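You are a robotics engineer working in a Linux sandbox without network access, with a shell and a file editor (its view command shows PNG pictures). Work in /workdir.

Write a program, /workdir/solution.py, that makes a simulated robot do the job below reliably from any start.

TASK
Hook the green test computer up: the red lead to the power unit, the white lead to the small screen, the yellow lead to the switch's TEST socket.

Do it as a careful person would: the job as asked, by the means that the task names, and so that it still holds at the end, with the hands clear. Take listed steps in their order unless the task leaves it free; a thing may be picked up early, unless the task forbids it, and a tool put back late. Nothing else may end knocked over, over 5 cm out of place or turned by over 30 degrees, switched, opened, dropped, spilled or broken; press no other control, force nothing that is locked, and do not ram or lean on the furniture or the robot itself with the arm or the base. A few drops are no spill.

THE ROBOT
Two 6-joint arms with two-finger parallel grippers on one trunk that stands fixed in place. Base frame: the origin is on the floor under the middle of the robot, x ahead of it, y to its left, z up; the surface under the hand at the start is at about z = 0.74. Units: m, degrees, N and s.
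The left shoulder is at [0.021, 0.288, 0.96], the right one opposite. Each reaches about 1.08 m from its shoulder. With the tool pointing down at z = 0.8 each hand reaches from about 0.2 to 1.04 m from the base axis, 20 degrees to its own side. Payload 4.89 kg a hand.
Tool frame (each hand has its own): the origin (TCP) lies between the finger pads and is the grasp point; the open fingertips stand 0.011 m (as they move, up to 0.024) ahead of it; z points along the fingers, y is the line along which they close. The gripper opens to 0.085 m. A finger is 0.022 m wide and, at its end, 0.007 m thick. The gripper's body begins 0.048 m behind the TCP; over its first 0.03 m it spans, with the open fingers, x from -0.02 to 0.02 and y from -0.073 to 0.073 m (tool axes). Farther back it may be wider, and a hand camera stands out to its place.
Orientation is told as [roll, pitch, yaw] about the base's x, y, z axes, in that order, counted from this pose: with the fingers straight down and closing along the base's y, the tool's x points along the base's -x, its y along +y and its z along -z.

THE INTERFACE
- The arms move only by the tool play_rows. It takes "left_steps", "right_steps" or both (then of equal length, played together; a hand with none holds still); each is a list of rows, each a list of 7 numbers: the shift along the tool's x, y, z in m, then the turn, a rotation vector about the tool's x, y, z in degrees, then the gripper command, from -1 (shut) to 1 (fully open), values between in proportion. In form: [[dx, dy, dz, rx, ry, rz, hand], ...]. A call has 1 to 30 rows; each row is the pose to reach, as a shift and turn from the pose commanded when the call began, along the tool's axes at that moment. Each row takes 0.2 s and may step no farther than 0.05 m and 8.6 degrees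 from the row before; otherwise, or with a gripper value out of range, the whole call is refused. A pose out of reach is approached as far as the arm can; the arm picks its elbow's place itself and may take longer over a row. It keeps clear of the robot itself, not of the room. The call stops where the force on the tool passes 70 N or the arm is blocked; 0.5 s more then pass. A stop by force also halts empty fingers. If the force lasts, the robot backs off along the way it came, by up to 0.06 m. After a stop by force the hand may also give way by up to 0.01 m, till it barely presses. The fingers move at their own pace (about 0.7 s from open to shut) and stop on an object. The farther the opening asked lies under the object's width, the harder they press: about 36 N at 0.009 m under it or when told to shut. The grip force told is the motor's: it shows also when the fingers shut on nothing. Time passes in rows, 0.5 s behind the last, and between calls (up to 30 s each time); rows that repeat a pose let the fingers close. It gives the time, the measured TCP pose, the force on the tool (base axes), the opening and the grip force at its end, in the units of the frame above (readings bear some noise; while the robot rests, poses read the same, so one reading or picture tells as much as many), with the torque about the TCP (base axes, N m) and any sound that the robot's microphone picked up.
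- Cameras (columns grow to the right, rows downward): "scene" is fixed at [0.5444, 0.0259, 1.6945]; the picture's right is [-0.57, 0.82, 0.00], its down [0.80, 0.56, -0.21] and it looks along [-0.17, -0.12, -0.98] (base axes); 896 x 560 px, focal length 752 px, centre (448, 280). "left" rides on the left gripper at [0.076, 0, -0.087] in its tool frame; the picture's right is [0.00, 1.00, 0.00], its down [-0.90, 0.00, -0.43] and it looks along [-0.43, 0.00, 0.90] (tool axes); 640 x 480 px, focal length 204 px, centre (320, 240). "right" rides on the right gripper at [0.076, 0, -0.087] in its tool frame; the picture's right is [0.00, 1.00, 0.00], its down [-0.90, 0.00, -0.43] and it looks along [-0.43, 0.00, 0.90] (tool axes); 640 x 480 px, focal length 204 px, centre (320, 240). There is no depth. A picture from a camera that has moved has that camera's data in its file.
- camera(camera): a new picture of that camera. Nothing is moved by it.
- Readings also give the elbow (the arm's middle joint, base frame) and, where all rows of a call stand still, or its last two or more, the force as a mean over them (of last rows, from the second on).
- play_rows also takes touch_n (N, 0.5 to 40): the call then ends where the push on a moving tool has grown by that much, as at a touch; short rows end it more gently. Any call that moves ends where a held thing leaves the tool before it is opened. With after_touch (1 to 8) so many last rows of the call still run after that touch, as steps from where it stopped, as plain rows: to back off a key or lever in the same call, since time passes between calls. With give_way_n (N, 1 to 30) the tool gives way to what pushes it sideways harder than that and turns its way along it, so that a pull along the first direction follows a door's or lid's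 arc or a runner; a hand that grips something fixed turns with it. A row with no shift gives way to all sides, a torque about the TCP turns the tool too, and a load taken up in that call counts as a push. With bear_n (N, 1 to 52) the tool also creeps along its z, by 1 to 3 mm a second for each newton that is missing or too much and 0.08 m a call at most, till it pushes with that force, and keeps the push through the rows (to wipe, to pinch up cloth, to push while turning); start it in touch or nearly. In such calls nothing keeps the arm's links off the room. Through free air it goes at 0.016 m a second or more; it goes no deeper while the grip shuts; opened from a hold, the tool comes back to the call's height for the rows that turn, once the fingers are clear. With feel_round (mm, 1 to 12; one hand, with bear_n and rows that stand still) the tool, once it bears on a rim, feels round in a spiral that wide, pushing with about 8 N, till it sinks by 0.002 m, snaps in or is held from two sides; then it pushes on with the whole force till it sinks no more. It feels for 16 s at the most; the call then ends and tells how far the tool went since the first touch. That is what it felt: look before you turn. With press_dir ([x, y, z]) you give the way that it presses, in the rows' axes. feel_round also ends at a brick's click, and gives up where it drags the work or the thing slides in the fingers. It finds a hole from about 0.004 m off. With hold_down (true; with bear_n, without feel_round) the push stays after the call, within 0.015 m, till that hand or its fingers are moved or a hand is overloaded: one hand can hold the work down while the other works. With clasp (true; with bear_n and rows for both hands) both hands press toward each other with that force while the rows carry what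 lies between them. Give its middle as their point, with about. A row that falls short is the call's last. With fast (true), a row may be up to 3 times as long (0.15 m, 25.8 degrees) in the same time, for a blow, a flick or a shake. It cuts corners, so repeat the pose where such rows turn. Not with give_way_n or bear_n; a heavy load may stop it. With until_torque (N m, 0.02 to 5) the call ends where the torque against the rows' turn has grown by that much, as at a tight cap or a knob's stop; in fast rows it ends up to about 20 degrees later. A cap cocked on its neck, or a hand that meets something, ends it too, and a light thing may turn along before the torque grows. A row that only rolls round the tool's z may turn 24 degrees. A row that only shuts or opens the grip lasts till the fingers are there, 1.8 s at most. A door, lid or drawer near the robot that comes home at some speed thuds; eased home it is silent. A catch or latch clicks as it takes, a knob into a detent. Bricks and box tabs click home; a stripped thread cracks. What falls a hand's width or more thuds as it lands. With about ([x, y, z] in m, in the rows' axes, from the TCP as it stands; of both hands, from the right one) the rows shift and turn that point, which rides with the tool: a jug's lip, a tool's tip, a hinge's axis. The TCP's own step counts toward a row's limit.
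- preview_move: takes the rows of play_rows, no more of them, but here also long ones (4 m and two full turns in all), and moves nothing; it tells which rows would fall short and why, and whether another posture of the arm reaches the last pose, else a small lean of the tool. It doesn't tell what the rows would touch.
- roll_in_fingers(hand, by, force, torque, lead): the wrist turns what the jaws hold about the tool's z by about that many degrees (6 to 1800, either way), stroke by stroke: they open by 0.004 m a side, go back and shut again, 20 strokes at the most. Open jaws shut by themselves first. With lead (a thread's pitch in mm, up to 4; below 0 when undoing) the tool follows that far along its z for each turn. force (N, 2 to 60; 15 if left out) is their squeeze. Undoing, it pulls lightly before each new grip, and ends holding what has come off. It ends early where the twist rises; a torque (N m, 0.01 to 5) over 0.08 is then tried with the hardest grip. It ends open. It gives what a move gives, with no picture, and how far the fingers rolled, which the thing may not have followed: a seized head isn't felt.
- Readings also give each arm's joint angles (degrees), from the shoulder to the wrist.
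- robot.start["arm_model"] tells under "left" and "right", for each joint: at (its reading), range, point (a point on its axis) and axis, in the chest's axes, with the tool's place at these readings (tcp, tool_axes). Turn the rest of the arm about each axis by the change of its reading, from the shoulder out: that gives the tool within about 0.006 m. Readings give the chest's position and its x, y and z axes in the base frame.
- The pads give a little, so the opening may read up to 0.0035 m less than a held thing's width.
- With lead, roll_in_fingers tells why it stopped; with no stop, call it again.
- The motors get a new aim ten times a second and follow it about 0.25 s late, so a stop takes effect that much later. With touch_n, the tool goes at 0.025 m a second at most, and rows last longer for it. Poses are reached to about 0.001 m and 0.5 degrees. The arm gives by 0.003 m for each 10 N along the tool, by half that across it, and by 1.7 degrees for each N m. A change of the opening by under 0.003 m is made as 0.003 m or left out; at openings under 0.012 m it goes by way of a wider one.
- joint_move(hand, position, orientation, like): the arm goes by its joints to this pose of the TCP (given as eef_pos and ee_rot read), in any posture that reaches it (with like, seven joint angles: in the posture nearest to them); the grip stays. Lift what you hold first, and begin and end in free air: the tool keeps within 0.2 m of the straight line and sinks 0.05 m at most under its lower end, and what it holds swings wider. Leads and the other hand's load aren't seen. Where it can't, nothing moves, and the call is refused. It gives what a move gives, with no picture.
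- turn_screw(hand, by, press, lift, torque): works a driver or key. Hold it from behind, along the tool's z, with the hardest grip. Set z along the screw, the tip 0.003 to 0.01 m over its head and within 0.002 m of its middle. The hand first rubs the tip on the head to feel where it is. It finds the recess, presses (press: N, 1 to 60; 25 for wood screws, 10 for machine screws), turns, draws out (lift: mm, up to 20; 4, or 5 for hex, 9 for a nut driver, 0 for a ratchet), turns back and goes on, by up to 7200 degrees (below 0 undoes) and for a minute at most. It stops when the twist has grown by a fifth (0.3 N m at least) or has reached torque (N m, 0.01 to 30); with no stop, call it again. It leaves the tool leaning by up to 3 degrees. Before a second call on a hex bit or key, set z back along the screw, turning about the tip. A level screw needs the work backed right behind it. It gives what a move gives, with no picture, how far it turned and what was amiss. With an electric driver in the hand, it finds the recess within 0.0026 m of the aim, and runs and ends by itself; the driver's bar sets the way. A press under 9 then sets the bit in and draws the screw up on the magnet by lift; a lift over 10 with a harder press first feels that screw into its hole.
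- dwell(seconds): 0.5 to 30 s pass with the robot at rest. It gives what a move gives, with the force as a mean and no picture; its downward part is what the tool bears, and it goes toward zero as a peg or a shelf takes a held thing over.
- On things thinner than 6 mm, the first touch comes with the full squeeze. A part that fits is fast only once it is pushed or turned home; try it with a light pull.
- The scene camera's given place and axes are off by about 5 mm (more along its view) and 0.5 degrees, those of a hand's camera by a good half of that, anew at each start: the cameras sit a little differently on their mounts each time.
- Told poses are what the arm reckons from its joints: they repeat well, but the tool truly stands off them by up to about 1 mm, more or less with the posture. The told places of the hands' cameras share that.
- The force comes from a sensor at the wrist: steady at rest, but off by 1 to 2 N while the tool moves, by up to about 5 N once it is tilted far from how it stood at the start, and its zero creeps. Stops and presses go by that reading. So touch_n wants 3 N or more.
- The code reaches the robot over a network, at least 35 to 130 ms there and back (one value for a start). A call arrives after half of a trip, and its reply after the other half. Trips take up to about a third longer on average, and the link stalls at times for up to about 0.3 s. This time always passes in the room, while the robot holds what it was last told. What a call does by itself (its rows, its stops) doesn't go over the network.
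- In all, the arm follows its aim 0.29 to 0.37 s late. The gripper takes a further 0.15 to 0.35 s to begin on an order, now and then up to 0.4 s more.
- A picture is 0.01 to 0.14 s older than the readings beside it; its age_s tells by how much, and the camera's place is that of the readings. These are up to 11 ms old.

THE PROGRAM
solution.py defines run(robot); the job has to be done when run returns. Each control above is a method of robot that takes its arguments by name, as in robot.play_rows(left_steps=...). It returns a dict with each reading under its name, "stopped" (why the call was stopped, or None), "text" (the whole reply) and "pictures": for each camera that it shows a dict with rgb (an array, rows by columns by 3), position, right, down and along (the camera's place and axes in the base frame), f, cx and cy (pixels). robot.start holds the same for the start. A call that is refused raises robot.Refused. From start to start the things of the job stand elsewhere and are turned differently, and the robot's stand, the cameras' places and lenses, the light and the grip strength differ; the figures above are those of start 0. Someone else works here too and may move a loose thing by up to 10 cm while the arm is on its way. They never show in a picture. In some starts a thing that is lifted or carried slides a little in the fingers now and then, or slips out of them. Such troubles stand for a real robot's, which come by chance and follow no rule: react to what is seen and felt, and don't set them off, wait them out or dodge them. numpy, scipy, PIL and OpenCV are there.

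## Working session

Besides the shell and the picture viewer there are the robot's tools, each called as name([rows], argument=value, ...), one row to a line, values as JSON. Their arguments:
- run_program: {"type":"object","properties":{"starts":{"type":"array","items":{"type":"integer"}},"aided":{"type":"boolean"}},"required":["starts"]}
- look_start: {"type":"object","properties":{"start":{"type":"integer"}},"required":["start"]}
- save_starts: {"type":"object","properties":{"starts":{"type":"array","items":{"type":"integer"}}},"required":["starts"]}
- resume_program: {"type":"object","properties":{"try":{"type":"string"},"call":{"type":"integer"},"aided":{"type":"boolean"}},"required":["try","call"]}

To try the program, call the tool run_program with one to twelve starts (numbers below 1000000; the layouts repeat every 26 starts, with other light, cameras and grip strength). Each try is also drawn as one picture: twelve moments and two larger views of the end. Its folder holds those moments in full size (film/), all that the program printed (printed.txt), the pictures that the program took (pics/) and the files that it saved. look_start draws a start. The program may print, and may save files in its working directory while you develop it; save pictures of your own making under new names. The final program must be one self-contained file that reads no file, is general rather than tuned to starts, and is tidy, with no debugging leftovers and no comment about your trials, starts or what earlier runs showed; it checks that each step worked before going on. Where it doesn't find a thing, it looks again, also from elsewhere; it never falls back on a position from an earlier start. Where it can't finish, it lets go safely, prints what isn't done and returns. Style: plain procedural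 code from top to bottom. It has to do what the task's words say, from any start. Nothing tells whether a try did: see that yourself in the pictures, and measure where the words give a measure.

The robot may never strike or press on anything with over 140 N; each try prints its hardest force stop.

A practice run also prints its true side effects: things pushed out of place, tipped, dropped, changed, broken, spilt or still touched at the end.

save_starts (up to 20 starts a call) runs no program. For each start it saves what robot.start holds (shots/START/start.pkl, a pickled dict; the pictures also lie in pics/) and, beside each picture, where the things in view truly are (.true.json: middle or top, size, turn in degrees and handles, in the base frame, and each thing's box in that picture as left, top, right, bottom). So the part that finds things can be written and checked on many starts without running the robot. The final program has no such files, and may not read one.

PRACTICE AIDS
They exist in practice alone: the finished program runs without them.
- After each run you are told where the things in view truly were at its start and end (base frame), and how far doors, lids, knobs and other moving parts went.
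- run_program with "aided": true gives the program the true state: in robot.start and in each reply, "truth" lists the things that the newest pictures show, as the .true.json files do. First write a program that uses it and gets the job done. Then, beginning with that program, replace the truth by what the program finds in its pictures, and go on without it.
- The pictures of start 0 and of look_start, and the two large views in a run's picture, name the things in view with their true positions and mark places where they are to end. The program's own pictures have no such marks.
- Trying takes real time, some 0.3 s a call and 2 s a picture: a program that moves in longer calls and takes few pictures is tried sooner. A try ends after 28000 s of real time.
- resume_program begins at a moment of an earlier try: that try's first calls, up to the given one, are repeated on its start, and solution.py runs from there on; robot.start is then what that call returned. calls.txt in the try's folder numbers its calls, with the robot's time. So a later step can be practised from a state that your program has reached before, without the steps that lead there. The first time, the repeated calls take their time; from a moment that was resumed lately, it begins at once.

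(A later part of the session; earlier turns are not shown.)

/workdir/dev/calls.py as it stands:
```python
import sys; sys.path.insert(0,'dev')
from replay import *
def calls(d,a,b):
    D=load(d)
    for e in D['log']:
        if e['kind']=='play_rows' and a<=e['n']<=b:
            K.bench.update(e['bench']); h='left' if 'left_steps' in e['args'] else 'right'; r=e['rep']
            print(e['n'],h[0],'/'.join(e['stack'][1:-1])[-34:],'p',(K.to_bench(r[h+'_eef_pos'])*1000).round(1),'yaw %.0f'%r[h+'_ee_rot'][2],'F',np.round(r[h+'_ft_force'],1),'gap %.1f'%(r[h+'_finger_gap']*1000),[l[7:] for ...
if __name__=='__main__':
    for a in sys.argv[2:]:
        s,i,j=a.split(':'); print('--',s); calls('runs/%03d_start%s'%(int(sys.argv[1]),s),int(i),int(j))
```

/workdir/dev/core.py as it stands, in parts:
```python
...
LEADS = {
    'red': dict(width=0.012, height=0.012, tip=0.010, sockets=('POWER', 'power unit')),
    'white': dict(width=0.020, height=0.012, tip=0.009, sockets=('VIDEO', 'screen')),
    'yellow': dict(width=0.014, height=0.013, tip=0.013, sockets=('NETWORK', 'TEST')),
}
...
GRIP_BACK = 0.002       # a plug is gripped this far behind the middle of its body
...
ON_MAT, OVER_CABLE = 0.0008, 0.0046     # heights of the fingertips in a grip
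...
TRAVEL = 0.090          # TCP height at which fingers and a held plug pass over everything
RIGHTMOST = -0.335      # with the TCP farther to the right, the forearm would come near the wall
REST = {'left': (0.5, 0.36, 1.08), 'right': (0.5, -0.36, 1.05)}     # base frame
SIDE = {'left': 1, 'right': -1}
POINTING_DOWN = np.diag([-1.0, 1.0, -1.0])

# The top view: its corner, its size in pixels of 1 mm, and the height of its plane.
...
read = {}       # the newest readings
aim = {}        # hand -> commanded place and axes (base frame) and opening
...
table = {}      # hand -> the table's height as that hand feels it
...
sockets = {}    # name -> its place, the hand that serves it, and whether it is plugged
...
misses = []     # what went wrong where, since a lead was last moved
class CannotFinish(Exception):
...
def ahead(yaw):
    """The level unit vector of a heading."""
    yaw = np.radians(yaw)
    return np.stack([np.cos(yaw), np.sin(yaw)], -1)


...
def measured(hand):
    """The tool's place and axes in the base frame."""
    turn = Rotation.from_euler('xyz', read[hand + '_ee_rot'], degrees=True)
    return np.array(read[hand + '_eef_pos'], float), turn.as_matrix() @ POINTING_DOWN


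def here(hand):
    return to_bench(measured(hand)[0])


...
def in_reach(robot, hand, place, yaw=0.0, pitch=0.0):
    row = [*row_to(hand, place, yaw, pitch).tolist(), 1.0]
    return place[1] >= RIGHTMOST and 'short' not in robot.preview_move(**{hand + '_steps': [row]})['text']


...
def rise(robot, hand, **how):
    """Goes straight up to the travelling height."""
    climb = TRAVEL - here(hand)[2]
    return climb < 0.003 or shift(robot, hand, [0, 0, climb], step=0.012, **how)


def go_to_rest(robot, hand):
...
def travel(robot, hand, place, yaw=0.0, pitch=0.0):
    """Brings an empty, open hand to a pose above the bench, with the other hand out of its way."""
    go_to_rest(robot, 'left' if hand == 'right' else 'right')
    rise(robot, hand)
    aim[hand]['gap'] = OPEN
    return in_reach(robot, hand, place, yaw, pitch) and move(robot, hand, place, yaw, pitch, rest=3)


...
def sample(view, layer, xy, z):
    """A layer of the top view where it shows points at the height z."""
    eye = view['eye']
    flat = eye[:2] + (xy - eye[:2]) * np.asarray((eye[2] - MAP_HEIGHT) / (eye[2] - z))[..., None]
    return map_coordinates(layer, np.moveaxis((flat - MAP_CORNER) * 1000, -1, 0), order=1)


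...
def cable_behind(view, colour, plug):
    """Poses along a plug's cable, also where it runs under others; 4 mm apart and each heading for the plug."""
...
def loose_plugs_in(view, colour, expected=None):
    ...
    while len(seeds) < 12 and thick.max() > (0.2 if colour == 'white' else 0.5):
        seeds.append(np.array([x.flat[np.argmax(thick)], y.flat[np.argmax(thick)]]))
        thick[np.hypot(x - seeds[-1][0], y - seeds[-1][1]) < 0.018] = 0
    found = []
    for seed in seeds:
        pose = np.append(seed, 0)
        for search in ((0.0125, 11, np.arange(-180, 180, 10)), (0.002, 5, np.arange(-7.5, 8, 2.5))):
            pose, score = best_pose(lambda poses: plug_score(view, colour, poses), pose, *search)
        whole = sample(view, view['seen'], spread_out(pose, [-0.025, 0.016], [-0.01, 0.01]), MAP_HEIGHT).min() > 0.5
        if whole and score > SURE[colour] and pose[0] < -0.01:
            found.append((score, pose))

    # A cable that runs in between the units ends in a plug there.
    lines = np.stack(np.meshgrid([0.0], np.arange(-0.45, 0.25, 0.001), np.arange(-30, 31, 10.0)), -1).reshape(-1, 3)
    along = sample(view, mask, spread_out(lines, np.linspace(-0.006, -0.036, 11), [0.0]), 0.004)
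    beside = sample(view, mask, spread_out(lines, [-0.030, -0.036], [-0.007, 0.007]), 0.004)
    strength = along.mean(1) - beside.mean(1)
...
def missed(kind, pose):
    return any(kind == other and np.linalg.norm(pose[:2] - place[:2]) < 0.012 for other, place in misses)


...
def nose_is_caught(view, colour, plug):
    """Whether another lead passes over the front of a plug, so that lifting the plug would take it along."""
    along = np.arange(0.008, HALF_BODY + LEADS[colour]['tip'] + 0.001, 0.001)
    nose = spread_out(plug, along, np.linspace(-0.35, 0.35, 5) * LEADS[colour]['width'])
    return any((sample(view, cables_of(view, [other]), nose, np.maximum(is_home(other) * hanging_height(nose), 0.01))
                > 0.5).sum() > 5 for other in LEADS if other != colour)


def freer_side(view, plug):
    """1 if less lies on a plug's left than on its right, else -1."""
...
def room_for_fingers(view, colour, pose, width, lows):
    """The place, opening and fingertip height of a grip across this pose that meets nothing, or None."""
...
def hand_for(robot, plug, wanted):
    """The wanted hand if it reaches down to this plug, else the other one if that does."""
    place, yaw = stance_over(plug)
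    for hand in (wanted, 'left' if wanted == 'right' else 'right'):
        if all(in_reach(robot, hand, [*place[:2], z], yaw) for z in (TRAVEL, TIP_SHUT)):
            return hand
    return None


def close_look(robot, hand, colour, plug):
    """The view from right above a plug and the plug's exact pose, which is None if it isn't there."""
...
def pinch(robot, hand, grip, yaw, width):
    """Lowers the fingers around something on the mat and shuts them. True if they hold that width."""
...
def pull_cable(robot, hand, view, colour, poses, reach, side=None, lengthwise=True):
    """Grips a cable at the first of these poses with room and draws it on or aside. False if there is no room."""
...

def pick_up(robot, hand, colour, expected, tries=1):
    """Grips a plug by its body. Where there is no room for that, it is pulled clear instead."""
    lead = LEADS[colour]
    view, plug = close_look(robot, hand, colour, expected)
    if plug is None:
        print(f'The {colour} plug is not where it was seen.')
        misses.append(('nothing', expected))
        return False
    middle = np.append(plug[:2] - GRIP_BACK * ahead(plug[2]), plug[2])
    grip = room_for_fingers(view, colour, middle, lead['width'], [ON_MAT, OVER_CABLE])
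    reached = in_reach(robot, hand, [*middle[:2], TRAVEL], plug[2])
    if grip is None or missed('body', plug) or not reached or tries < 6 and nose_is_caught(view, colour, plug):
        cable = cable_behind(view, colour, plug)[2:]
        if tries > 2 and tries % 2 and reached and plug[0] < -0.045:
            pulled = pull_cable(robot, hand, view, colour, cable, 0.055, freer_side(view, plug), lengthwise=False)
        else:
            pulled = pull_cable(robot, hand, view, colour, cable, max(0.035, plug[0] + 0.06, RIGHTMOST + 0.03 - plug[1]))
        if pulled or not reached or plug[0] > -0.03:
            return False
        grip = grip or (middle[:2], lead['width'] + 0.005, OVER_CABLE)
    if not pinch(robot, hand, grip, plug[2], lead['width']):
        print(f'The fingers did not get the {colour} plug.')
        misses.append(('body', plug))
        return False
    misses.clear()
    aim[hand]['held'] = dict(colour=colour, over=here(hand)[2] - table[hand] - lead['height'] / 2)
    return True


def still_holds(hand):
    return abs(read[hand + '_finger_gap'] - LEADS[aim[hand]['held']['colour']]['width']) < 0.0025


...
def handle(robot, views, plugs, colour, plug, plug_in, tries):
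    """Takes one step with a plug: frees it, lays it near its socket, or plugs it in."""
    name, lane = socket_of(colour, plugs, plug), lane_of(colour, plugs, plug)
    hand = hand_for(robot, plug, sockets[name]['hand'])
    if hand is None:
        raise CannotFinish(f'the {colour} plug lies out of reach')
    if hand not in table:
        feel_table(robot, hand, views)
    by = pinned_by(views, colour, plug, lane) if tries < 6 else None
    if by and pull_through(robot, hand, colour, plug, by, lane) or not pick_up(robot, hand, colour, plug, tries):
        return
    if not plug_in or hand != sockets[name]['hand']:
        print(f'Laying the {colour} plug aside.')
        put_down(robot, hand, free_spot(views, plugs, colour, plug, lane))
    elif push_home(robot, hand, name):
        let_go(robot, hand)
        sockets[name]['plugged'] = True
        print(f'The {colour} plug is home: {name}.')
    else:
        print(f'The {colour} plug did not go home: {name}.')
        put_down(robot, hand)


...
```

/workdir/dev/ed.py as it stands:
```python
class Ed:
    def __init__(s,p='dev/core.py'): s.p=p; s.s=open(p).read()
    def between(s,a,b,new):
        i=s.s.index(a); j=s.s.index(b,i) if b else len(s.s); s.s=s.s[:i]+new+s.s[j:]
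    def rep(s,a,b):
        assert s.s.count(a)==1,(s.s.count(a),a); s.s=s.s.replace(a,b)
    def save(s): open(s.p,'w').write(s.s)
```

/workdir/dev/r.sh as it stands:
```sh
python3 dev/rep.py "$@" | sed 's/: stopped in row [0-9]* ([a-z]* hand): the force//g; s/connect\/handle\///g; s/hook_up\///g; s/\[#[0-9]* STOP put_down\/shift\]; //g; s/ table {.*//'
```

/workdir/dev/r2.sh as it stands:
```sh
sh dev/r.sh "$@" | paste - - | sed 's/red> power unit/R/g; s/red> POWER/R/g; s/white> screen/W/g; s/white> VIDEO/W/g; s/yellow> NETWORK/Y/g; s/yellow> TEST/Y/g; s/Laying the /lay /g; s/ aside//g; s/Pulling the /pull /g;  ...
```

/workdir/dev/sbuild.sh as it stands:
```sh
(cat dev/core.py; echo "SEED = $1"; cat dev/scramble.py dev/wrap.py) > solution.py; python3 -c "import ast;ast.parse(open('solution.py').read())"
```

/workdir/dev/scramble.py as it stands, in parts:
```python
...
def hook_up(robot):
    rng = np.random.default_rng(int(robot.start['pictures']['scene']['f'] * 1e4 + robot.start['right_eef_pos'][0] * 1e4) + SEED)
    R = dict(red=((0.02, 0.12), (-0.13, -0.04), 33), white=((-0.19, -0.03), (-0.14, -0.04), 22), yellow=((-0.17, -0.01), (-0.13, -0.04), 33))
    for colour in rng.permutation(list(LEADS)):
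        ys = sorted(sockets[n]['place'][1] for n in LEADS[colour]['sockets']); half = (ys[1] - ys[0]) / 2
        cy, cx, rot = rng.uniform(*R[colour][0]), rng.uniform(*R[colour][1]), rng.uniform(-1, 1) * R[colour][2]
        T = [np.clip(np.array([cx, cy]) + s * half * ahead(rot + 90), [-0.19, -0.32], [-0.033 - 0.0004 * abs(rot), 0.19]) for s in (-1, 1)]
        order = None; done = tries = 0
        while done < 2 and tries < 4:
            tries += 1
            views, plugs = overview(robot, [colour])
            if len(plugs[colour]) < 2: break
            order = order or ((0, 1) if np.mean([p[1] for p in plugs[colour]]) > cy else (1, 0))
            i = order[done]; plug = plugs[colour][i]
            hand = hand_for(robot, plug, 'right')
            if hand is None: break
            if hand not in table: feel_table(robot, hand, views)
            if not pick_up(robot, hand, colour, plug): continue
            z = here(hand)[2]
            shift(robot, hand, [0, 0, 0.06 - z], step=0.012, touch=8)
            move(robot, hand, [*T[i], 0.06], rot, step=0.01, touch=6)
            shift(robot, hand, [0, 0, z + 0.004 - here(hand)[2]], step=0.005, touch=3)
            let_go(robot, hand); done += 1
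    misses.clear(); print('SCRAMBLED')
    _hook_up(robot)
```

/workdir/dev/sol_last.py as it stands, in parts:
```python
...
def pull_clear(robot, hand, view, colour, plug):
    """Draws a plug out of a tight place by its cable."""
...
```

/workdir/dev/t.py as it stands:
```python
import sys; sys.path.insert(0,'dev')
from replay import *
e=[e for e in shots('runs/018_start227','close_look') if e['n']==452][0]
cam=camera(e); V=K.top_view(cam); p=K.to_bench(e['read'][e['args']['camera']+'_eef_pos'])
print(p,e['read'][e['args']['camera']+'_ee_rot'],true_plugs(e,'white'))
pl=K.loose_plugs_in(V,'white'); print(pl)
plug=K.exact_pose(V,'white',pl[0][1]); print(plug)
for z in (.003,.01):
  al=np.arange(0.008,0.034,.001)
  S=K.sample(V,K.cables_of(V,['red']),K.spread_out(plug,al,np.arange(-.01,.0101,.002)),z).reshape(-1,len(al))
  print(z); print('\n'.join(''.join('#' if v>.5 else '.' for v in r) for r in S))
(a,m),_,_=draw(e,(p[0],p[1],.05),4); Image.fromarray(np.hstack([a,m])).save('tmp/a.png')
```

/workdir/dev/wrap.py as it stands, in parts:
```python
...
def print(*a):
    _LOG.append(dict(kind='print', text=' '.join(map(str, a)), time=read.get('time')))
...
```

View /workdir/tmp/a.png

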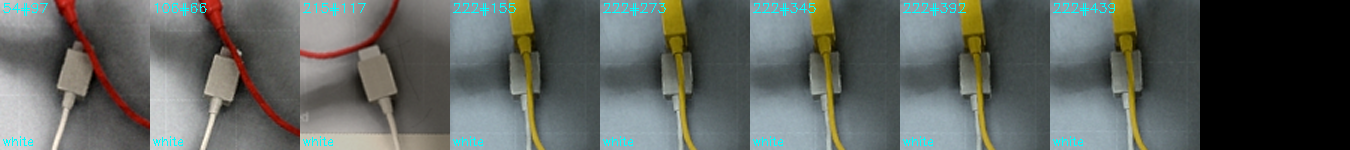

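```bash
cd /workdir && cat >> dev/t.py <<'E'
print('caught',K.nose_is_caught(V,'white',plug))
E
python dev/t.py | tail -1; sh dev/r2.sh 016 | cut -c1-200; sh dev/sbuild.sh 1
```

```text
caught True
104 (L0) t=524 pics 56	    lay yellow; lay yellow; lay white; R; R; W; W; Y; Y
105 (L1) t=498 pics 53	    lay yellow; [#121 STOP pick_up/pinch/move]; lay yellow; R; R; W; W; Y; Y
106 (L2) t=428 pics 41	    lay white; R; R; W; W; Y; Y
107 (L3) t=508 pics 53	    lay yellow; lay white; R; R; W; W; Y; Y
108 (L4) t=460 pics 50	    lay white; R; R; W; W; Y; Y
109 (L5) t=428 pics 42	    lay yellow; R; R; W; W; Y; Y
110 (L6) t=417 pics 39	    R; R; W; W; Y; Y
111 (L7) t=406 pics 38	    R; R; W; W; Y; Y
112 (L8) t=445 pics 42	    lay white; R; R; W; W; Y; Y
113 (L9) t=421 pics 41	    R; R; W; W; pull yellow; Y; Y
114 (L10) t=461 pics 45	    R; R; W; pull white; W; pull yellow; Y; Y
115 (L11) t=504 pics 45	    lay yellow; lay white; R; R; W; W; Y; Y
```

run_program(starts=[217,220,222,227,215,208,209,210], aided=true)

```text
start 217: the program ran to its end; ended at 782 s after 561 calls; force stops 0; side effects: none; picture: runs/019_start217/film.png
truly, at the start (base frame, m): red lead middle [0.637, 0.054, 0.743]; red plug middle [0.735, 0.049, 0.746], turned -123.0 degrees; red plug middle [0.68, -0.035, 0.746], turned -123.0 degrees; white lead middle [0.645, -0.267, 0.743]; white plug middle [0.763, -0.131, 0.746], turned -94.0 degrees; white plug middle [0.743, -0.418, 0.746], turned -94.0 degrees; yellow lead middle [0.705, -0.187, 0.743]; yellow plug middle [0.793, -0.19, 0.746], turned -121.0 degrees; yellow plug middle [0.749, -0.263, 0.746], turned -121.0 degrees; yellow clamp bar middle [0.61, 0.3, 0.745], turned -88.0 degrees; red tray middle [0.72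, 0.235, 0.753], turned -90.0 degrees
truly, at the end (base frame, m): red lead middle [0.721, -0.01, 0.765]; red plug middle [0.805, 0.04, 0.776], turned -90.0 degrees; red plug middle [0.806, -0.06, 0.776], turned -90.0 degrees; white lead middle [0.698, -0.256, 0.756]; white plug middle [0.805, -0.112, 0.777], turned -90.0 degrees; white plug middle [0.804, -0.4, 0.776], turned -90.0 degrees; yellow lead middle [0.73, -0.207, 0.77]; yellow plug middle [0.807, -0.164, 0.776], turned -90.0 degrees; yellow plug middle [0.807, -0.25, 0.776], turned -90.0 degrees; yellow clamp bar middle [0.61, 0.3, 0.745], turned -88.0 degrees; battery unit case middle [0.715, 0.41, 0.765], turned -90.0 degrees; red tray middle [0.72, 0.235, 0.753], turned -90.0 degrees
6 plugged; []

start 220: the program ran to its end; ended at 1481 s after 1129 calls; force stops 0; side effects: none; picture: runs/019_start220/film.png
truly, at the start (base frame, m): red lead middle [0.65, -0.029, 0.743]; red plug middle [0.705, 0.053, 0.746], turned -64.0 degrees; red plug middle [0.749, -0.037, 0.746], turned -64.0 degrees; white lead middle [0.7, -0.227, 0.743]; white plug middle [0.806, -0.082, 0.746], turned -87.0 degrees; white plug middle [0.813, -0.368, 0.746], turned -90.0 degrees; yellow lead middle [0.711, -0.179, 0.743]; yellow plug middle [0.792, -0.139, 0.746], turned -92.0 degrees; yellow plug middle [0.785, -0.224, 0.746], turned -92.0 degrees; yellow clamp bar middle [0.66, 0.35, 0.745], turned -88.0 degrees; red tray middle [0.77, 0.285, 0.753], turned -90.0 degrees; battery unit case middle [0.765, 0.46, 0.765], turned -90.0 degrees; blue battery middle [0.662, 0.505, 0.749], turned -2.0 degrees
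truly, at the end (base frame, m): red lead middle [0.771, 0.04, 0.767]; red plug middle [0.855, 0.09, 0.776], turned -90.0 degrees; red plug middle [0.856, -0.01, 0.776], turned -90.0 degrees; white lead middle [0.757, -0.197, 0.754]; white plug middle [0.855, -0.062, 0.776], turned -90.0 degrees; white plug middle [0.855, -0.35, 0.776], turned -90.0 degrees; yellow lead middle [0.725, -0.132, 0.746]; yellow plug middle [0.792, -0.111, 0.747], turned -98.0 degrees; yellow plug middle [0.771, -0.083, 0.747], turned -18.0 degrees; yellow clamp bar middle [0.66, 0.35, 0.745], turned -88.0 degrees; blue battery middle [0.662, 0.505, 0.749], turned -2.0 degrees; battery unit case middle [0.765, 0.46, 0.765], turned -90.0 degrees; red tray middle [0.77, 0.285, 0.753], turned -90.0 degrees
4 plugged; ['Cannot finish: the yellow lead would not go in']

start 222: the program ran to its end; ended at 657 s after 522 calls; force stops 0; side effects: none; picture: runs/019_start222/film.png
truly, at the start (base frame, m): red lead middle [0.646, -0.045, 0.743]; red plug middle [0.739, -0.012, 0.746], turned -101.0 degrees; red plug middle [0.72, -0.111, 0.746], turned -101.0 degrees; white lead middle [0.621, -0.321, 0.743]; white plug middle [0.722, -0.172, 0.746], turned -87.0 degrees; white plug middle [0.736, -0.46, 0.746], turned -87.0 degrees; yellow lead middle [0.675, -0.267, 0.743]; yellow plug middle [0.749, -0.218, 0.746], turned -86.0 degrees; yellow plug middle [0.755, -0.304, 0.746], turned -86.0 degrees; yellow clamp bar middle [0.61, 0.25, 0.745], turned -88.0 degrees; red tray middle [0.72, 0.185, 0.753], turned -90.0 degrees; battery unit case middle [0.715, 0.36, 0.765], turned -90.0 degrees
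truly, at the end (base frame, m): red lead middle [0.72, -0.059, 0.767]; red plug middle [0.805, -0.01, 0.776], turned -90.0 degrees; red plug middle [0.805, -0.11, 0.776], turned -90.0 degrees; white lead middle [0.647, -0.373, 0.75]; white plug middle [0.725, -0.284, 0.753], turned -106.0 degrees; white plug middle [0.805, -0.45, 0.776], turned -89.0 degrees; yellow lead middle [0.698, -0.319, 0.753]; yellow plug middle [0.759, -0.29, 0.762], turned -90.0 degrees; yellow plug middle [0.752, -0.27, 0.746], turned -24.0 degrees; yellow clamp bar middle [0.61, 0.25, 0.745], turned -88.0 degrees; battery unit case middle [0.715, 0.36, 0.765], turned -90.0 degrees; red tray middle [0.72, 0.185, 0.753], turned -90.0 degrees
3 plugged; ['Cannot finish: the white lead would not go in']

start 227: the program ran to its end; ended at 717 s after 518 calls; force stops 0; side effects: none; picture: runs/019_start227/film.png
truly, at the start (base frame, m): red lead middle [0.681, -0.012, 0.743]; red plug middle [0.756, 0.052, 0.746], turned -80.0 degrees; red plug middle [0.773, -0.046, 0.746], turned -80.0 degrees; white lead middle [0.643, -0.221, 0.743]; white plug middle [0.773, -0.097, 0.746], turned -100.0 degrees; white plug middle [0.726, -0.381, 0.746], turned -99.0 degrees; yellow lead middle [0.718, -0.234, 0.743]; yellow plug middle [0.801, -0.204, 0.746], turned -100.0 degrees; yellow plug middle [0.786, -0.289, 0.746], turned -100.0 degrees; red tray middle [0.77, 0.235, 0.753], turned -90.0 degrees; yellow clamp bar middle [0.66, 0.3, 0.745], turned -88.0 degrees; battery unit case middle [0.765, 0.41, 0.765], turned -90.0 degrees; blue battery middle [0.662, 0.455, 0.749], turned -2.0 degrees; pencil middle [0.985, 0.205, 0.744], turned 8.0 degrees; parts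 bin middle [0.99, 0.35, 0.802], turned -90.0 degrees; insulating tape middle [0.895, 0.49, 0.749], turned -90.0 degrees
truly, at the end (base frame, m): red lead middle [0.724, -0.009, 0.753]; red plug middle [0.854, 0.039, 0.776], turned -86.0 degrees; red plug middle [0.693, -0.13, 0.746], turned -168.0 degrees; white lead middle [0.652, -0.273, 0.743]; white plug middle [0.711, -0.1, 0.746], turned -69.0 degrees; white plug middle [0.801, -0.388, 0.746], turned -80.0 degrees; yellow lead middle [0.751, -0.267, 0.743]; yellow plug middle [0.834, -0.235, 0.746], turned -95.0 degrees; yellow plug middle [0.824, -0.306, 0.746], turned -89.0 degrees; yellow clamp bar middle [0.66, 0.3, 0.745], turned -88.0 degrees; battery unit case middle [0.765, 0.41, 0.765], turned -90.0 degrees; red tray middle [0.77, 0.235, 0.753], turned -90.0 degrees
1 plugged; ['Cannot finish: the red lead would not go in']

start 215: the program ran to its end; ended at 600 s after 425 calls; force stops 0; side effects: none; picture: runs/019_start215/film.png
truly, at the start (base frame, m): red lead middle [0.726, -0.05, 0.743]; red plug middle [0.79, 0.026, 0.746], turned -70.0 degrees; red plug middle [0.824, -0.068, 0.746], turned -70.0 degrees; white lead middle [0.611, -0.251, 0.74]; white plug middle [0.67, -0.081, 0.746], turned -73.0 degrees; white plug middle [0.757, -0.356, 0.746], turned -73.0 degrees; yellow lead middle [0.754, -0.258, 0.743]; yellow plug middle [0.837, -0.227, 0.746], turned -98.0 degrees; yellow plug middle [0.825, -0.312, 0.746], turned -98.0 degrees; yellow clamp bar middle [0.66, 0.3, 0.745], turned -88.0 degrees; red tray middle [0.77, 0.235, 0.753], turned -90.0 degrees
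truly, at the end (base frame, m): red lead middle [0.771, -0.01, 0.769]; red plug middle [0.856, 0.04, 0.776], turned -90.0 degrees; red plug middle [0.855, -0.06, 0.777], turned -90.0 degrees; white lead middle [0.749, -0.255, 0.756]; white plug middle [0.855, -0.112, 0.776], turned -90.0 degrees; white plug middle [0.855, -0.4, 0.776], turned -90.0 degrees; yellow lead middle [0.78, -0.207, 0.77]; yellow plug middle [0.857, -0.164, 0.776], turned -90.0 degrees; yellow plug middle [0.857, -0.25, 0.776], turned -90.0 degrees; yellow clamp bar middle [0.66, 0.3, 0.745], turned -88.0 degrees; battery unit case middle [0.765, 0.41, 0.765], turned -90.0 degrees; red tray middle [0.77, 0.235, 0.753], turned -90.0 degrees
6 plugged; []

start 208: the program ran to its end; ended at 620 s after 454 calls; force stops 0; side effects: none; picture: runs/019_start208/film.png
truly, at the start (base frame, m): red lead middle [0.446, 0.004, 0.743]; red plug middle [0.519, 0.073, 0.746], turned -75.0 degrees; red plug middle [0.539, -0.025, 0.746], turned -77.0 degrees; white lead middle [0.421, -0.122, 0.743]; white plug middle [0.525, 0.028, 0.746], turned -85.0 degrees; white plug middle [0.535, -0.261, 0.746], turned -89.0 degrees; yellow lead middle [0.456, -0.117, 0.743]; yellow plug middle [0.533, -0.073, 0.746], turned -89.0 degrees; yellow plug middle [0.534, -0.159, 0.746], turned -89.0 degrees; pencil middle [0.685, 0.255, 0.744], turned 8.0 degrees; red tray middle [0.47, 0.285, 0.753], turned -90.0 degrees; parts bin middle [0.69, 0.4, 0.802], turned -90.0 degrees; used adapter board middle [0.86, 0.245, 0.744], turned -142.0 degrees; used adapter board middle [0.745, 0.415, 0.748], turned -104.0 degrees
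truly, at the end (base frame, m): red lead middle [0.47, 0.04, 0.767]; red plug middle [0.555, 0.09, 0.776], turned -90.0 degrees; red plug middle [0.556, -0.01, 0.776], turned -90.0 degrees; white lead middle [0.449, -0.205, 0.756]; white plug middle [0.555, -0.062, 0.776], turned -90.0 degrees; white plug middle [0.555, -0.35, 0.776], turned -90.0 degrees; yellow lead middle [0.48, -0.157, 0.769]; yellow plug middle [0.557, -0.114, 0.776], turned -90.0 degrees; yellow plug middle [0.557, -0.2, 0.776], turned -90.0 degrees; red tray middle [0.47, 0.285, 0.753], turned -90.0 degrees; parts bin middle [0.69, 0.4, 0.802], turned -90.0 degrees; pencil middle [0.685, 0.255, 0.744], turned 8.0 degrees
6 plugged; []

start 209: the program ran to its end; ended at 546 s after 412 calls; force stops 0; side effects: none; picture: runs/019_start209/film.png
truly, at the start (base frame, m): red lead middle [0.66, 0.052, 0.743]; red plug middle [0.739, 0.111, 0.746], turned -83.0 degrees; red plug middle [0.751, 0.012, 0.746], turned -83.0 degrees; white lead middle [0.637, -0.22, 0.743]; white plug middle [0.751, -0.08, 0.746], turned -92.0 degrees; white plug middle [0.74, -0.368, 0.746], turned -92.0 degrees; yellow lead middle [0.603, -0.063, 0.743]; yellow plug middle [0.687, -0.037, 0.746], turned -101.0 degrees; yellow plug middle [0.67, -0.121, 0.747], turned -102.0 degrees; yellow clamp bar middle [0.61, 0.35, 0.745], turned -88.0 degrees; red tray middle [0.72, 0.285, 0.753], turned -90.0 degrees; battery unit case middle [0.715, 0.46, 0.765], turned -90.0 degrees; blue battery middle [0.612, 0.505, 0.749], turned -2.0 degrees; pencil middle [0.935, 0.255, 0.744], turned 8.0 degrees; parts bin middle [0.94, 0.4, 0.802], turned -90.0 degrees; insulating tape middle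 [0.845, 0.54, 0.749], turned -90.0 degrees
truly, at the end (base frame, m): red lead middle [0.704, 0.053, 0.756]; red plug middle [0.806, 0.09, 0.776], turned -90.0 degrees; red plug middle [0.77, -0.002, 0.746], turned -92.0 degrees; white lead middle [0.642, -0.19, 0.744]; white plug middle [0.742, -0.026, 0.751], turned -81.0 degrees; white plug middle [0.74, -0.366, 0.746], turned -108.0 degrees; yellow lead middle [0.645, -0.004, 0.744]; yellow plug middle [0.719, -0.047, 0.747], turned -153.0 degrees; yellow plug middle [0.643, -0.097, 0.747], turned -153.0 degrees; red tray middle [0.72, 0.285, 0.753], turned -90.0 degrees; yellow clamp bar middle [0.61, 0.35, 0.745], turned -88.0 degrees; pencil middle [0.935, 0.255, 0.744], turned 8.0 degrees; blue battery middle [0.612, 0.505, 0.749], turned -2.0 degrees; battery unit case middle [0.715, 0.46, 0.765], turned -90.0 degrees
1 plugged; ['Cannot finish: the red plug lies out of reach']

start 210: the program ran to its end; ended at 614 s after 443 calls; force stops 0; side effects: none; picture: runs/019_start210/film.png
truly, at the start (base frame, m): red lead middle [0.693, -0.07, 0.749]; red plug middle [0.754, 0.007, 0.746], turned -69.0 degrees; red plug middle [0.79, -0.086, 0.746], turned -69.0 degrees; white lead middle [0.552, -0.113, 0.737]; white plug middle [0.696, -0.006, 0.746], turned -107.0 degrees; white plug middle [0.614, -0.283, 0.746], turned -106.0 degrees; yellow lead middle [0.666, -0.224, 0.743]; yellow plug middle [0.753, -0.206, 0.746], turned -107.0 degrees; yellow plug middle [0.728, -0.288, 0.746], turned -107.0 degrees; red tray middle [0.72, 0.235, 0.753], turned -90.0 degrees; yellow clamp bar middle [0.61, 0.3, 0.745], turned -88.0 degrees; battery unit case middle [0.715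, 0.41, 0.765], turned -90.0 degrees; blue battery middle [0.612, 0.455, 0.749], turned -2.0 degrees; pencil middle [0.935, 0.205, 0.744], turned 8.0 degrees; parts bin middle [0.94, 0.35, 0.802], turned -90.0 degrees; insulating tape middle [0.845, 0.49, 0.749], turned -90.0 degrees
truly, at the end (base frame, m): red lead middle [0.72, -0.009, 0.774]; red plug middle [0.806, 0.04, 0.776], turned -90.0 degrees; red plug middle [0.805, -0.06, 0.776], turned -90.0 degrees; white lead middle [0.675, -0.243, 0.749]; white plug middle [0.693, -0.02, 0.746], turned -37.0 degrees; white plug middle [0.805, -0.4, 0.776], turned -90.0 degrees; yellow lead middle [0.675, -0.222, 0.746]; yellow plug middle [0.74, -0.175, 0.746], turned -88.0 degrees; yellow plug middle [0.764, -0.251, 0.746], turned -84.0 degrees; yellow clamp bar middle [0.61, 0.3, 0.745], turned -88.0 degrees; battery unit case middle [0.715, 0.41, 0.765], turned -90.0 degrees; red tray middle [0.72, 0.235, 0.753], turned -90.0 degrees
3 plugged; ['Cannot finish: the white lead would not go in']
```

```bash
cd /workdir && sh dev/r2.sh 019 | sed 's/\t.*SCRAMBLED;//; s/pick_up\///g; s/fingers did not get the/MISS/g; s/Not done.*//' | cut -c1-1200; python dev/story.py 19 209 210:"[0,1,2,3,4,5,6,7,8]"
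```

```text
208 (L0) t=620 pics 68 lay white; R; R; W; W; Y; Y
209 (L1) t=546 pics 73 pull red; R; pull red; [#276 STOP pull_cable/pinch/move]; pull red; pull red; [#313 STOP pull_cable/pinch/move]; pull red; pull red; [#350 STOP pull_cable/pinch/move]; lay white; [#369 STOP put_down/shift: stopped in row 13 (right hand): the forc]; Cannot finish: the red lies out of reach; 
210 (L2) t=614 pics 93 R; R; W; white is not where it was seen; white is not to be seen; lay yellow; white is not where it was seen; white is not to be seen; white is not where it was seen; white is not to be seen; Cannot finish: the white lead would not go in; 
215 (L7) t=600 pics 65 R; [#259 STOP pinch/move]; R; W; W; Y; Y
217 (L9) t=782 pics 87 lay yellow; lay white; R; R; W; W; Y; Y
220 (L12) t=1481 pics 218 lay white; R; pull red; R; W; pull white; [#377 STOP pinch/move]; MISS white; pull white; [#393 STOP pull_cable/pinch/move]; pull white; pull white; lay yellow; W; pull yellow; pull yellow; pull yellow; pull yellow; pull yellow; pull yellow; pull yellow; pull yellow; pull yellow; pull yellow; pull yellow; pull yellow; pull yellow; pull yellow; [#1127 STOP pull_cable/pinch/move]; Cannot finish: the yellow lead would not go in; 
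222 (L14) t=657 pics 123 R; R; white is not where it was seen; W; white is not where it was seen; white is not to be seen; lay yellow; white is not where it was seen; white is not to be seen; yellow is not where it was seen; white is not where it was seen; white is not to be seen; Cannot finish: the white lead would not go in; 
227 (L19) t=717 pics 85 R; pull red; pull red; [#250 STOP pull_cable/pinch/move]; pull red; pull red; [#287 STOP pull_cable/pinch/move]; pull red; pull white; pull red; [#369 STOP pull_cable/pinch/move]; pull red; pull red; pull white; pull red; [#450 STOP pull_cable/shift]; pull red; pull red; pull red; Cannot finish: the red lead would not go in; 
```

View /workdir/tmp/a.png

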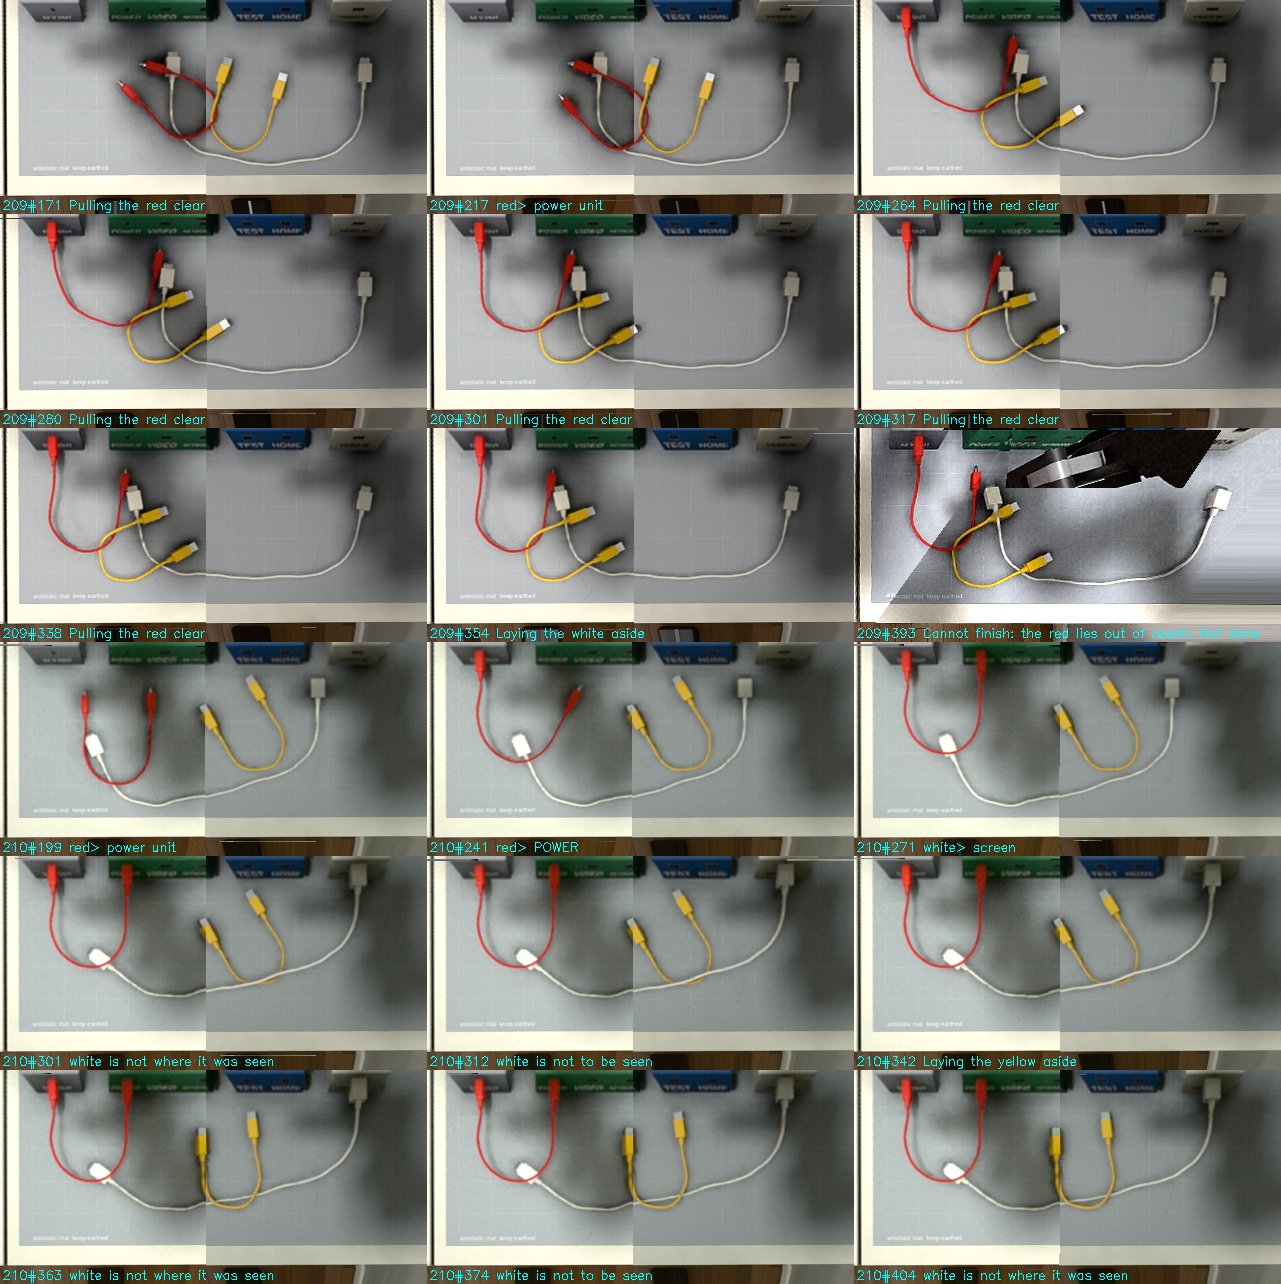

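```bash
cd /workdir && python dev/calls.py 19 209:360:412 | cut -c1-260
```

```text
-- 209
361 r dle/pick_up/close_look/travel/move p [-75.4  38.1  89.7] yaw 7 F [-0.6 -0.4 -0.5] gap 85.1  
364 r /connect/handle/pick_up/pinch/move p [-76.1  38.7  89.7] yaw -174 F [-0.4 -0.2 -0.4] gap 25.1  
365 r /connect/handle/pick_up/pinch/move p [-76.5  38.7  30.1] yaw -174 F [ 0.3 -0.1  1.6] gap 25.1  
366 r nnect/handle/pick_up/pinch/set_gap p [-76.6  38.7  29.8] yaw -174 F [0.2 0.6 1.8] gap 20.1  
367 r t/handle/put_down/carry/rise/shift p [-76.9  38.5  89.5] yaw -174 F [ 0.6  0.1 -1. ] gap 20.1  
368 r connect/handle/put_down/carry/move p [-75.2  37.   89.6] yaw -164 F [ 0.4  0.4 -1.1] gap 20.1  
369 r k_up/connect/handle/put_down/shift p [-75.5  37.2  38. ] yaw -164 F [-0.1  0.3  1.1] gap 20.1  ose now lies on the row's line, as far along as the tool got
370 r up/connect/handle/put_down/set_gap p [-75.5  37.2  38.2] yaw -164 F [0.  0.  0.2] gap 20.1  
371 r k_up/connect/handle/put_down/shift p [-75.1  37.4  31.6] yaw -164 F [-0.1 -0.2  4.2] gap 20.1  
372 r ect/handle/put_down/let_go/set_gap p [-75.2  37.4  31.9] yaw -164 F [ 0.4 -0.3 -0.3] gap 29.6  
373 r /handle/put_down/let_go/rise/shift p [-75.5  36.7  87.3] yaw -164 F [ 0.2  0.1 -1. ] gap 29.6  
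375 r w/<genexpr>/travel/go_to_rest/move p [-77.4  36.7  88.4] yaw -164 F [ 0.3  0.1 -0.5] gap 85.1  
378 r w/<genexpr>/travel/go_to_rest/move p [-77.7  36.3  89.4] yaw -164 F [ 0.1  0.2 -0.6] gap 85.1  
381 r w/<genexpr>/travel/go_to_rest/move p [-78.8  36.2  89.1] yaw -164 F [-0.2 -0.6 -0.3] gap 85.1  
384 r w/<genexpr>/travel/go_to_rest/move p [-79.8  35.4  90.3] yaw -164 F [ 0.4  0.2 -0.4] gap 85.1  
387 r w/<genexpr>/travel/go_to_rest/move p [-81.2  35.3  91.2] yaw -164 F [ 0.   0.4 -0.2] gap 85.1  
390 r w/<genexpr>/travel/go_to_rest/move p [-81.2  35.3  91.2] yaw -164 F [ 0.   0.4 -0.7] gap 85.1  
392 l ect/overview/<genexpr>/travel/move p [-141.5  101.7  173. ] yaw -0 F [-4.1  3.7  4.8] gap 85.1  
394 l w/<genexpr>/travel/go_to_rest/move p [-318.1  420.9  341.1] yaw 0 F [-0.3 -0.8  0.4] gap 85.1  
396 r w/<genexpr>/travel/go_to_rest/move p [-82.9  35.4  92. ] yaw -164 F [-0.3  0.3 -0.3] gap 85.1  
399 r w/<genexpr>/travel/go_to_rest/move p [-82.9  35.4  91.9] yaw -164 F [-0.2  0.5 -0.3] gap 85.1  
402 r w/<genexpr>/travel/go_to_rest/move p [-83.8  35.   93. ] yaw -164 F [-0.2  0.7 -0.4] gap 85.1  
405 r w/<genexpr>/travel/go_to_rest/move p [-85.   35.1  93.9] yaw -164 F [-0.4  0.5 -0.8] gap 85.1  
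407 l ect/overview/<genexpr>/travel/move p [-71.3 201.4 200.8] yaw 0 F [-1.2 -0.4  0.6] gap 85.1  
411 l move p [-316.7  420.9  340.2] yaw 0 F [-0.6 -0.9  0.2] gap 85.1  
412 r move p [-86.   34.9  94.5] yaw -164 F [ 0.3  0.  -0.6] gap 85.1  
```

View /workdir/runs/019_start209/film.png

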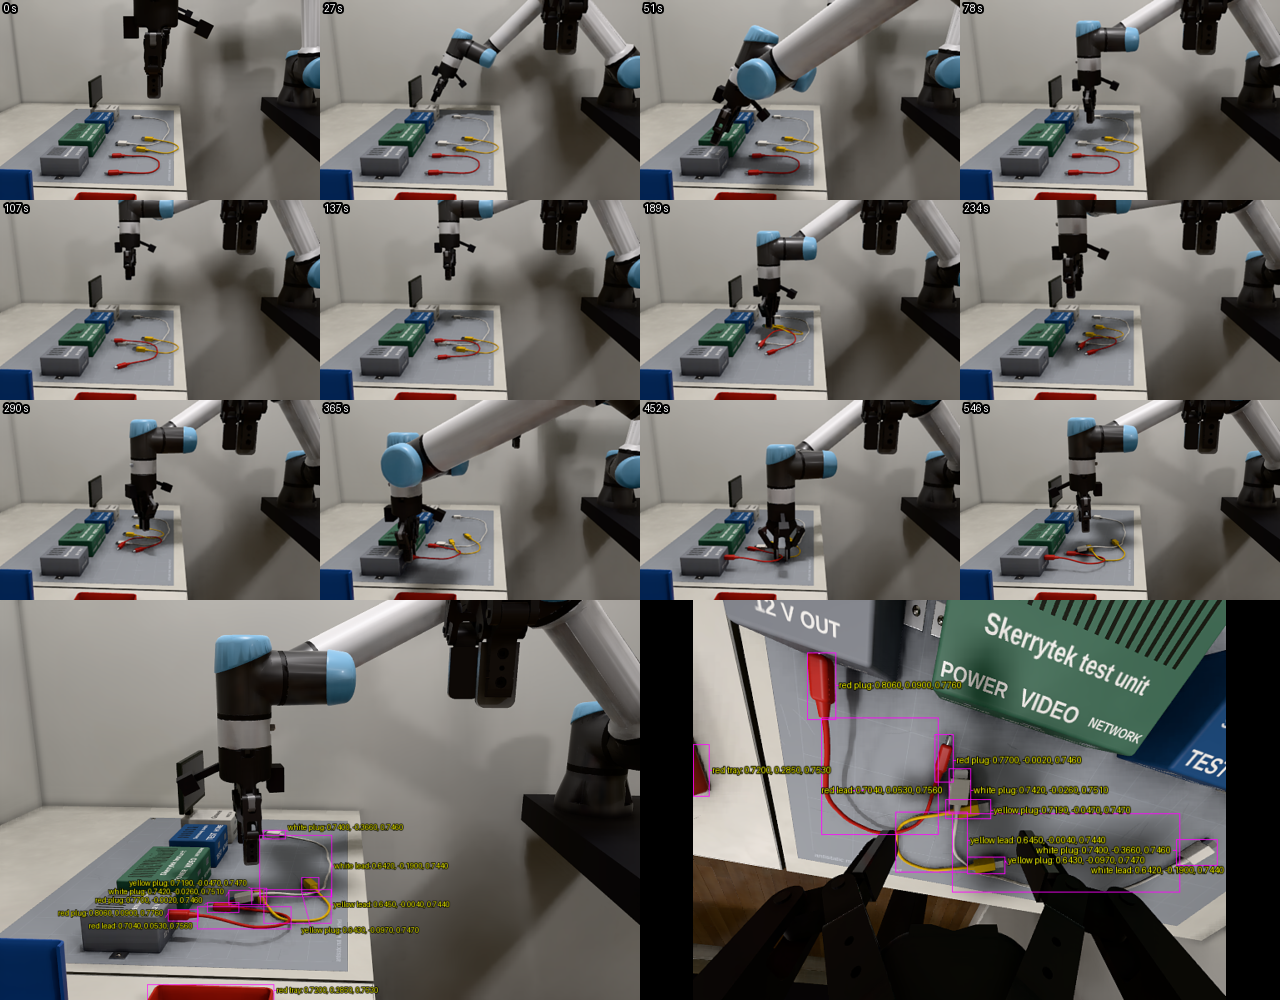

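```bash
cd /workdir && python dev/story.py 19 227:"[1,2,4,6,7,9,11,13,15]" 220:"[9,10,11,12,14,-1]"
```

```text
(no output)
```

View /workdir/tmp/a.png

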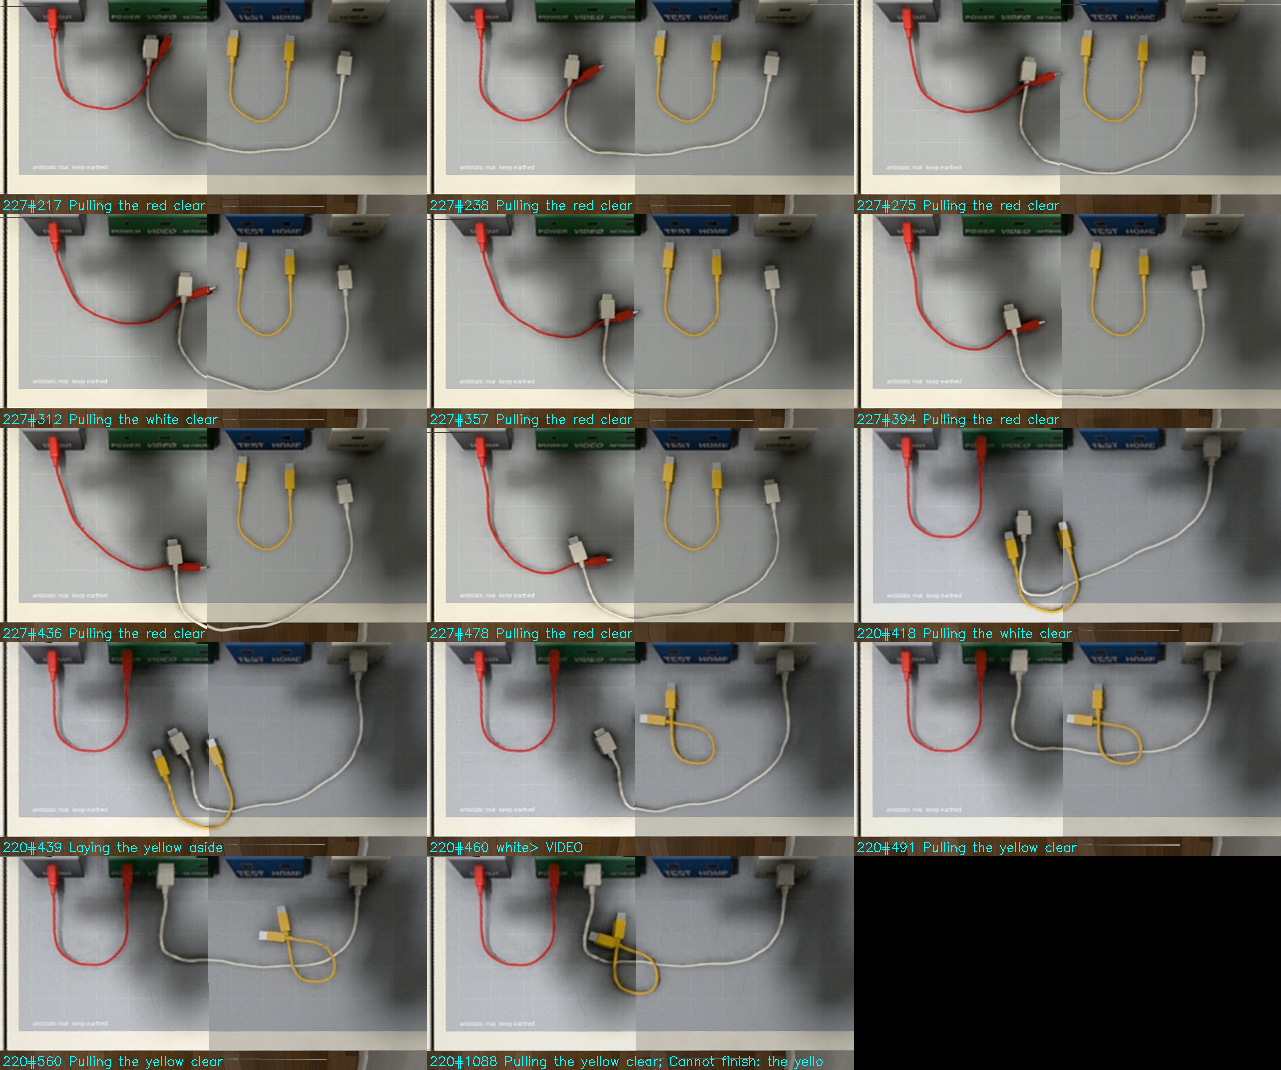

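```bash
cd /workdir && cat > dev/e1.py <<'E'
import sys; sys.path.insert(0,'dev')
from ed import Ed
E=Ed()
E.rep('''    go_to_rest(robot, 'left' if hand == 'right' else 'right')
    rise(robot, hand)
''','''    other = OTHER[hand]
    go_to_rest(robot, other)
    if np.linalg.norm(measured(other)[0] - REST[other]) > 0.1:
        raise CannotFinish(f'the {other} hand does not get out of the way')
    rise(robot, hand)
''')
E.rep('''SIDE = {'left': 1, 'right': -1}
''','''SIDE = {'left': 1, 'right': -1}
OTHER = {'left': 'right', 'right': 'left'}
''')
E.rep("for hand in (wanted, 'left' if wanted == 'right' else 'right'):","for hand in (wanted, OTHER[wanted]):")
E.rep('''REST = {''','''MOST_YAW = 130          # turned farther, the wrist might not come back the way it went
REST = {''')
E.rep('''        whole = sample(view, view['seen']''','''        turned = np.append(pose[:2], pose[2] % 360 - 180)
        if abs(pose[2]) > 90 and len(cable_behind(view, colour, turned)) > len(cable_behind(view, colour, pose)):
            pose = turned
        whole = sample(view, view['seen']''')
E.between('def pick_up(','def still_holds','''def pull_clear(robot, hand, view, colour, plug, tries):
    """Draws a plug back by its cable, or to the side where that hasn't helped."""
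    cable = cable_behind(view, colour, plug)[2:]
    if tries > 2 and tries % 2 and plug[0] < -0.045 and plug[1] > RIGHTMOST:
        return pull_cable(robot, hand, view, colour, cable, 0.055, freer_side(view, plug), lengthwise=False)
    return pull_cable(robot, hand, view, colour, cable, max(0.035, plug[0] + 0.06, RIGHTMOST + 0.03 - plug[1]))


def grip_on(view, colour, plug, forwards):
    """The first of these distances ahead of a plug's usual grip where the fingers have room, and the grip there."""
    for forward in forwards:
        pose = np.append(plug[:2] + (forward - GRIP_BACK) * ahead(plug[2]), plug[2])
        grip = room_for_fingers(view, colour, pose, LEADS[colour]['width'], [ON_MAT, OVER_CABLE])
        if grip and not missed('body', grip[0]):
            return forward, grip
    return 0.0, None


def pick_up(robot, hand, colour, expected, tries):
    """Grips a plug by its body, at need by its front end. Without room for that, it is pulled clear instead."""
    lead = LEADS[colour]
    view, plug = close_look(robot, hand, colour, expected)
    if plug is None:
        if tries < 3 or not pull_clear(robot, hand, view, colour, expected, tries):
            print(f'The {colour} plug is not where it was seen.')
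            misses.append(('nothing', expected))
        return False
    middle = plug[:2] - GRIP_BACK * ahead(plug[2])
    forward, grip = grip_on(view, colour, plug, [0.0, 0.008, 0.016] if tries > 1 else [0.0])
    reached = abs(plug[2]) < MOST_YAW and in_reach(robot, hand, [*middle, TRAVEL], plug[2])
    if grip is None or not reached or tries < 6 and nose_is_caught(view, colour, plug):
        if pull_clear(robot, hand, view, colour, plug, tries) or not reached or plug[0] > -0.03:
            return False
        grip = grip or (middle, lead['width'] + 0.005, OVER_CABLE)
    if not pinch(robot, hand, grip, plug[2], lead['width']):
        print(f'The fingers did not get the {colour} plug.')
        misses.append(('body', grip[0]))
        return False
    misses.clear()
    aim[hand]['held'] = dict(colour=colour, forward=forward, over=here(hand)[2] - table[hand] - lead['height'] / 2)
    return True


''')
E.rep("if not plug_in or hand != sockets[name]['hand']:","if not plug_in or hand != sockets[name]['hand'] or aim[hand]['held']['forward']:")
E.save()
s=open('dev/scramble.py').read().replace("pick_up(robot, hand, colour, plug)","pick_up(robot, hand, colour, plug, 1)"); open('dev/scramble.py','w').write(s)
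E
python dev/e1.py && sh dev/sbuild.sh 1
```

```text
(no output)
```

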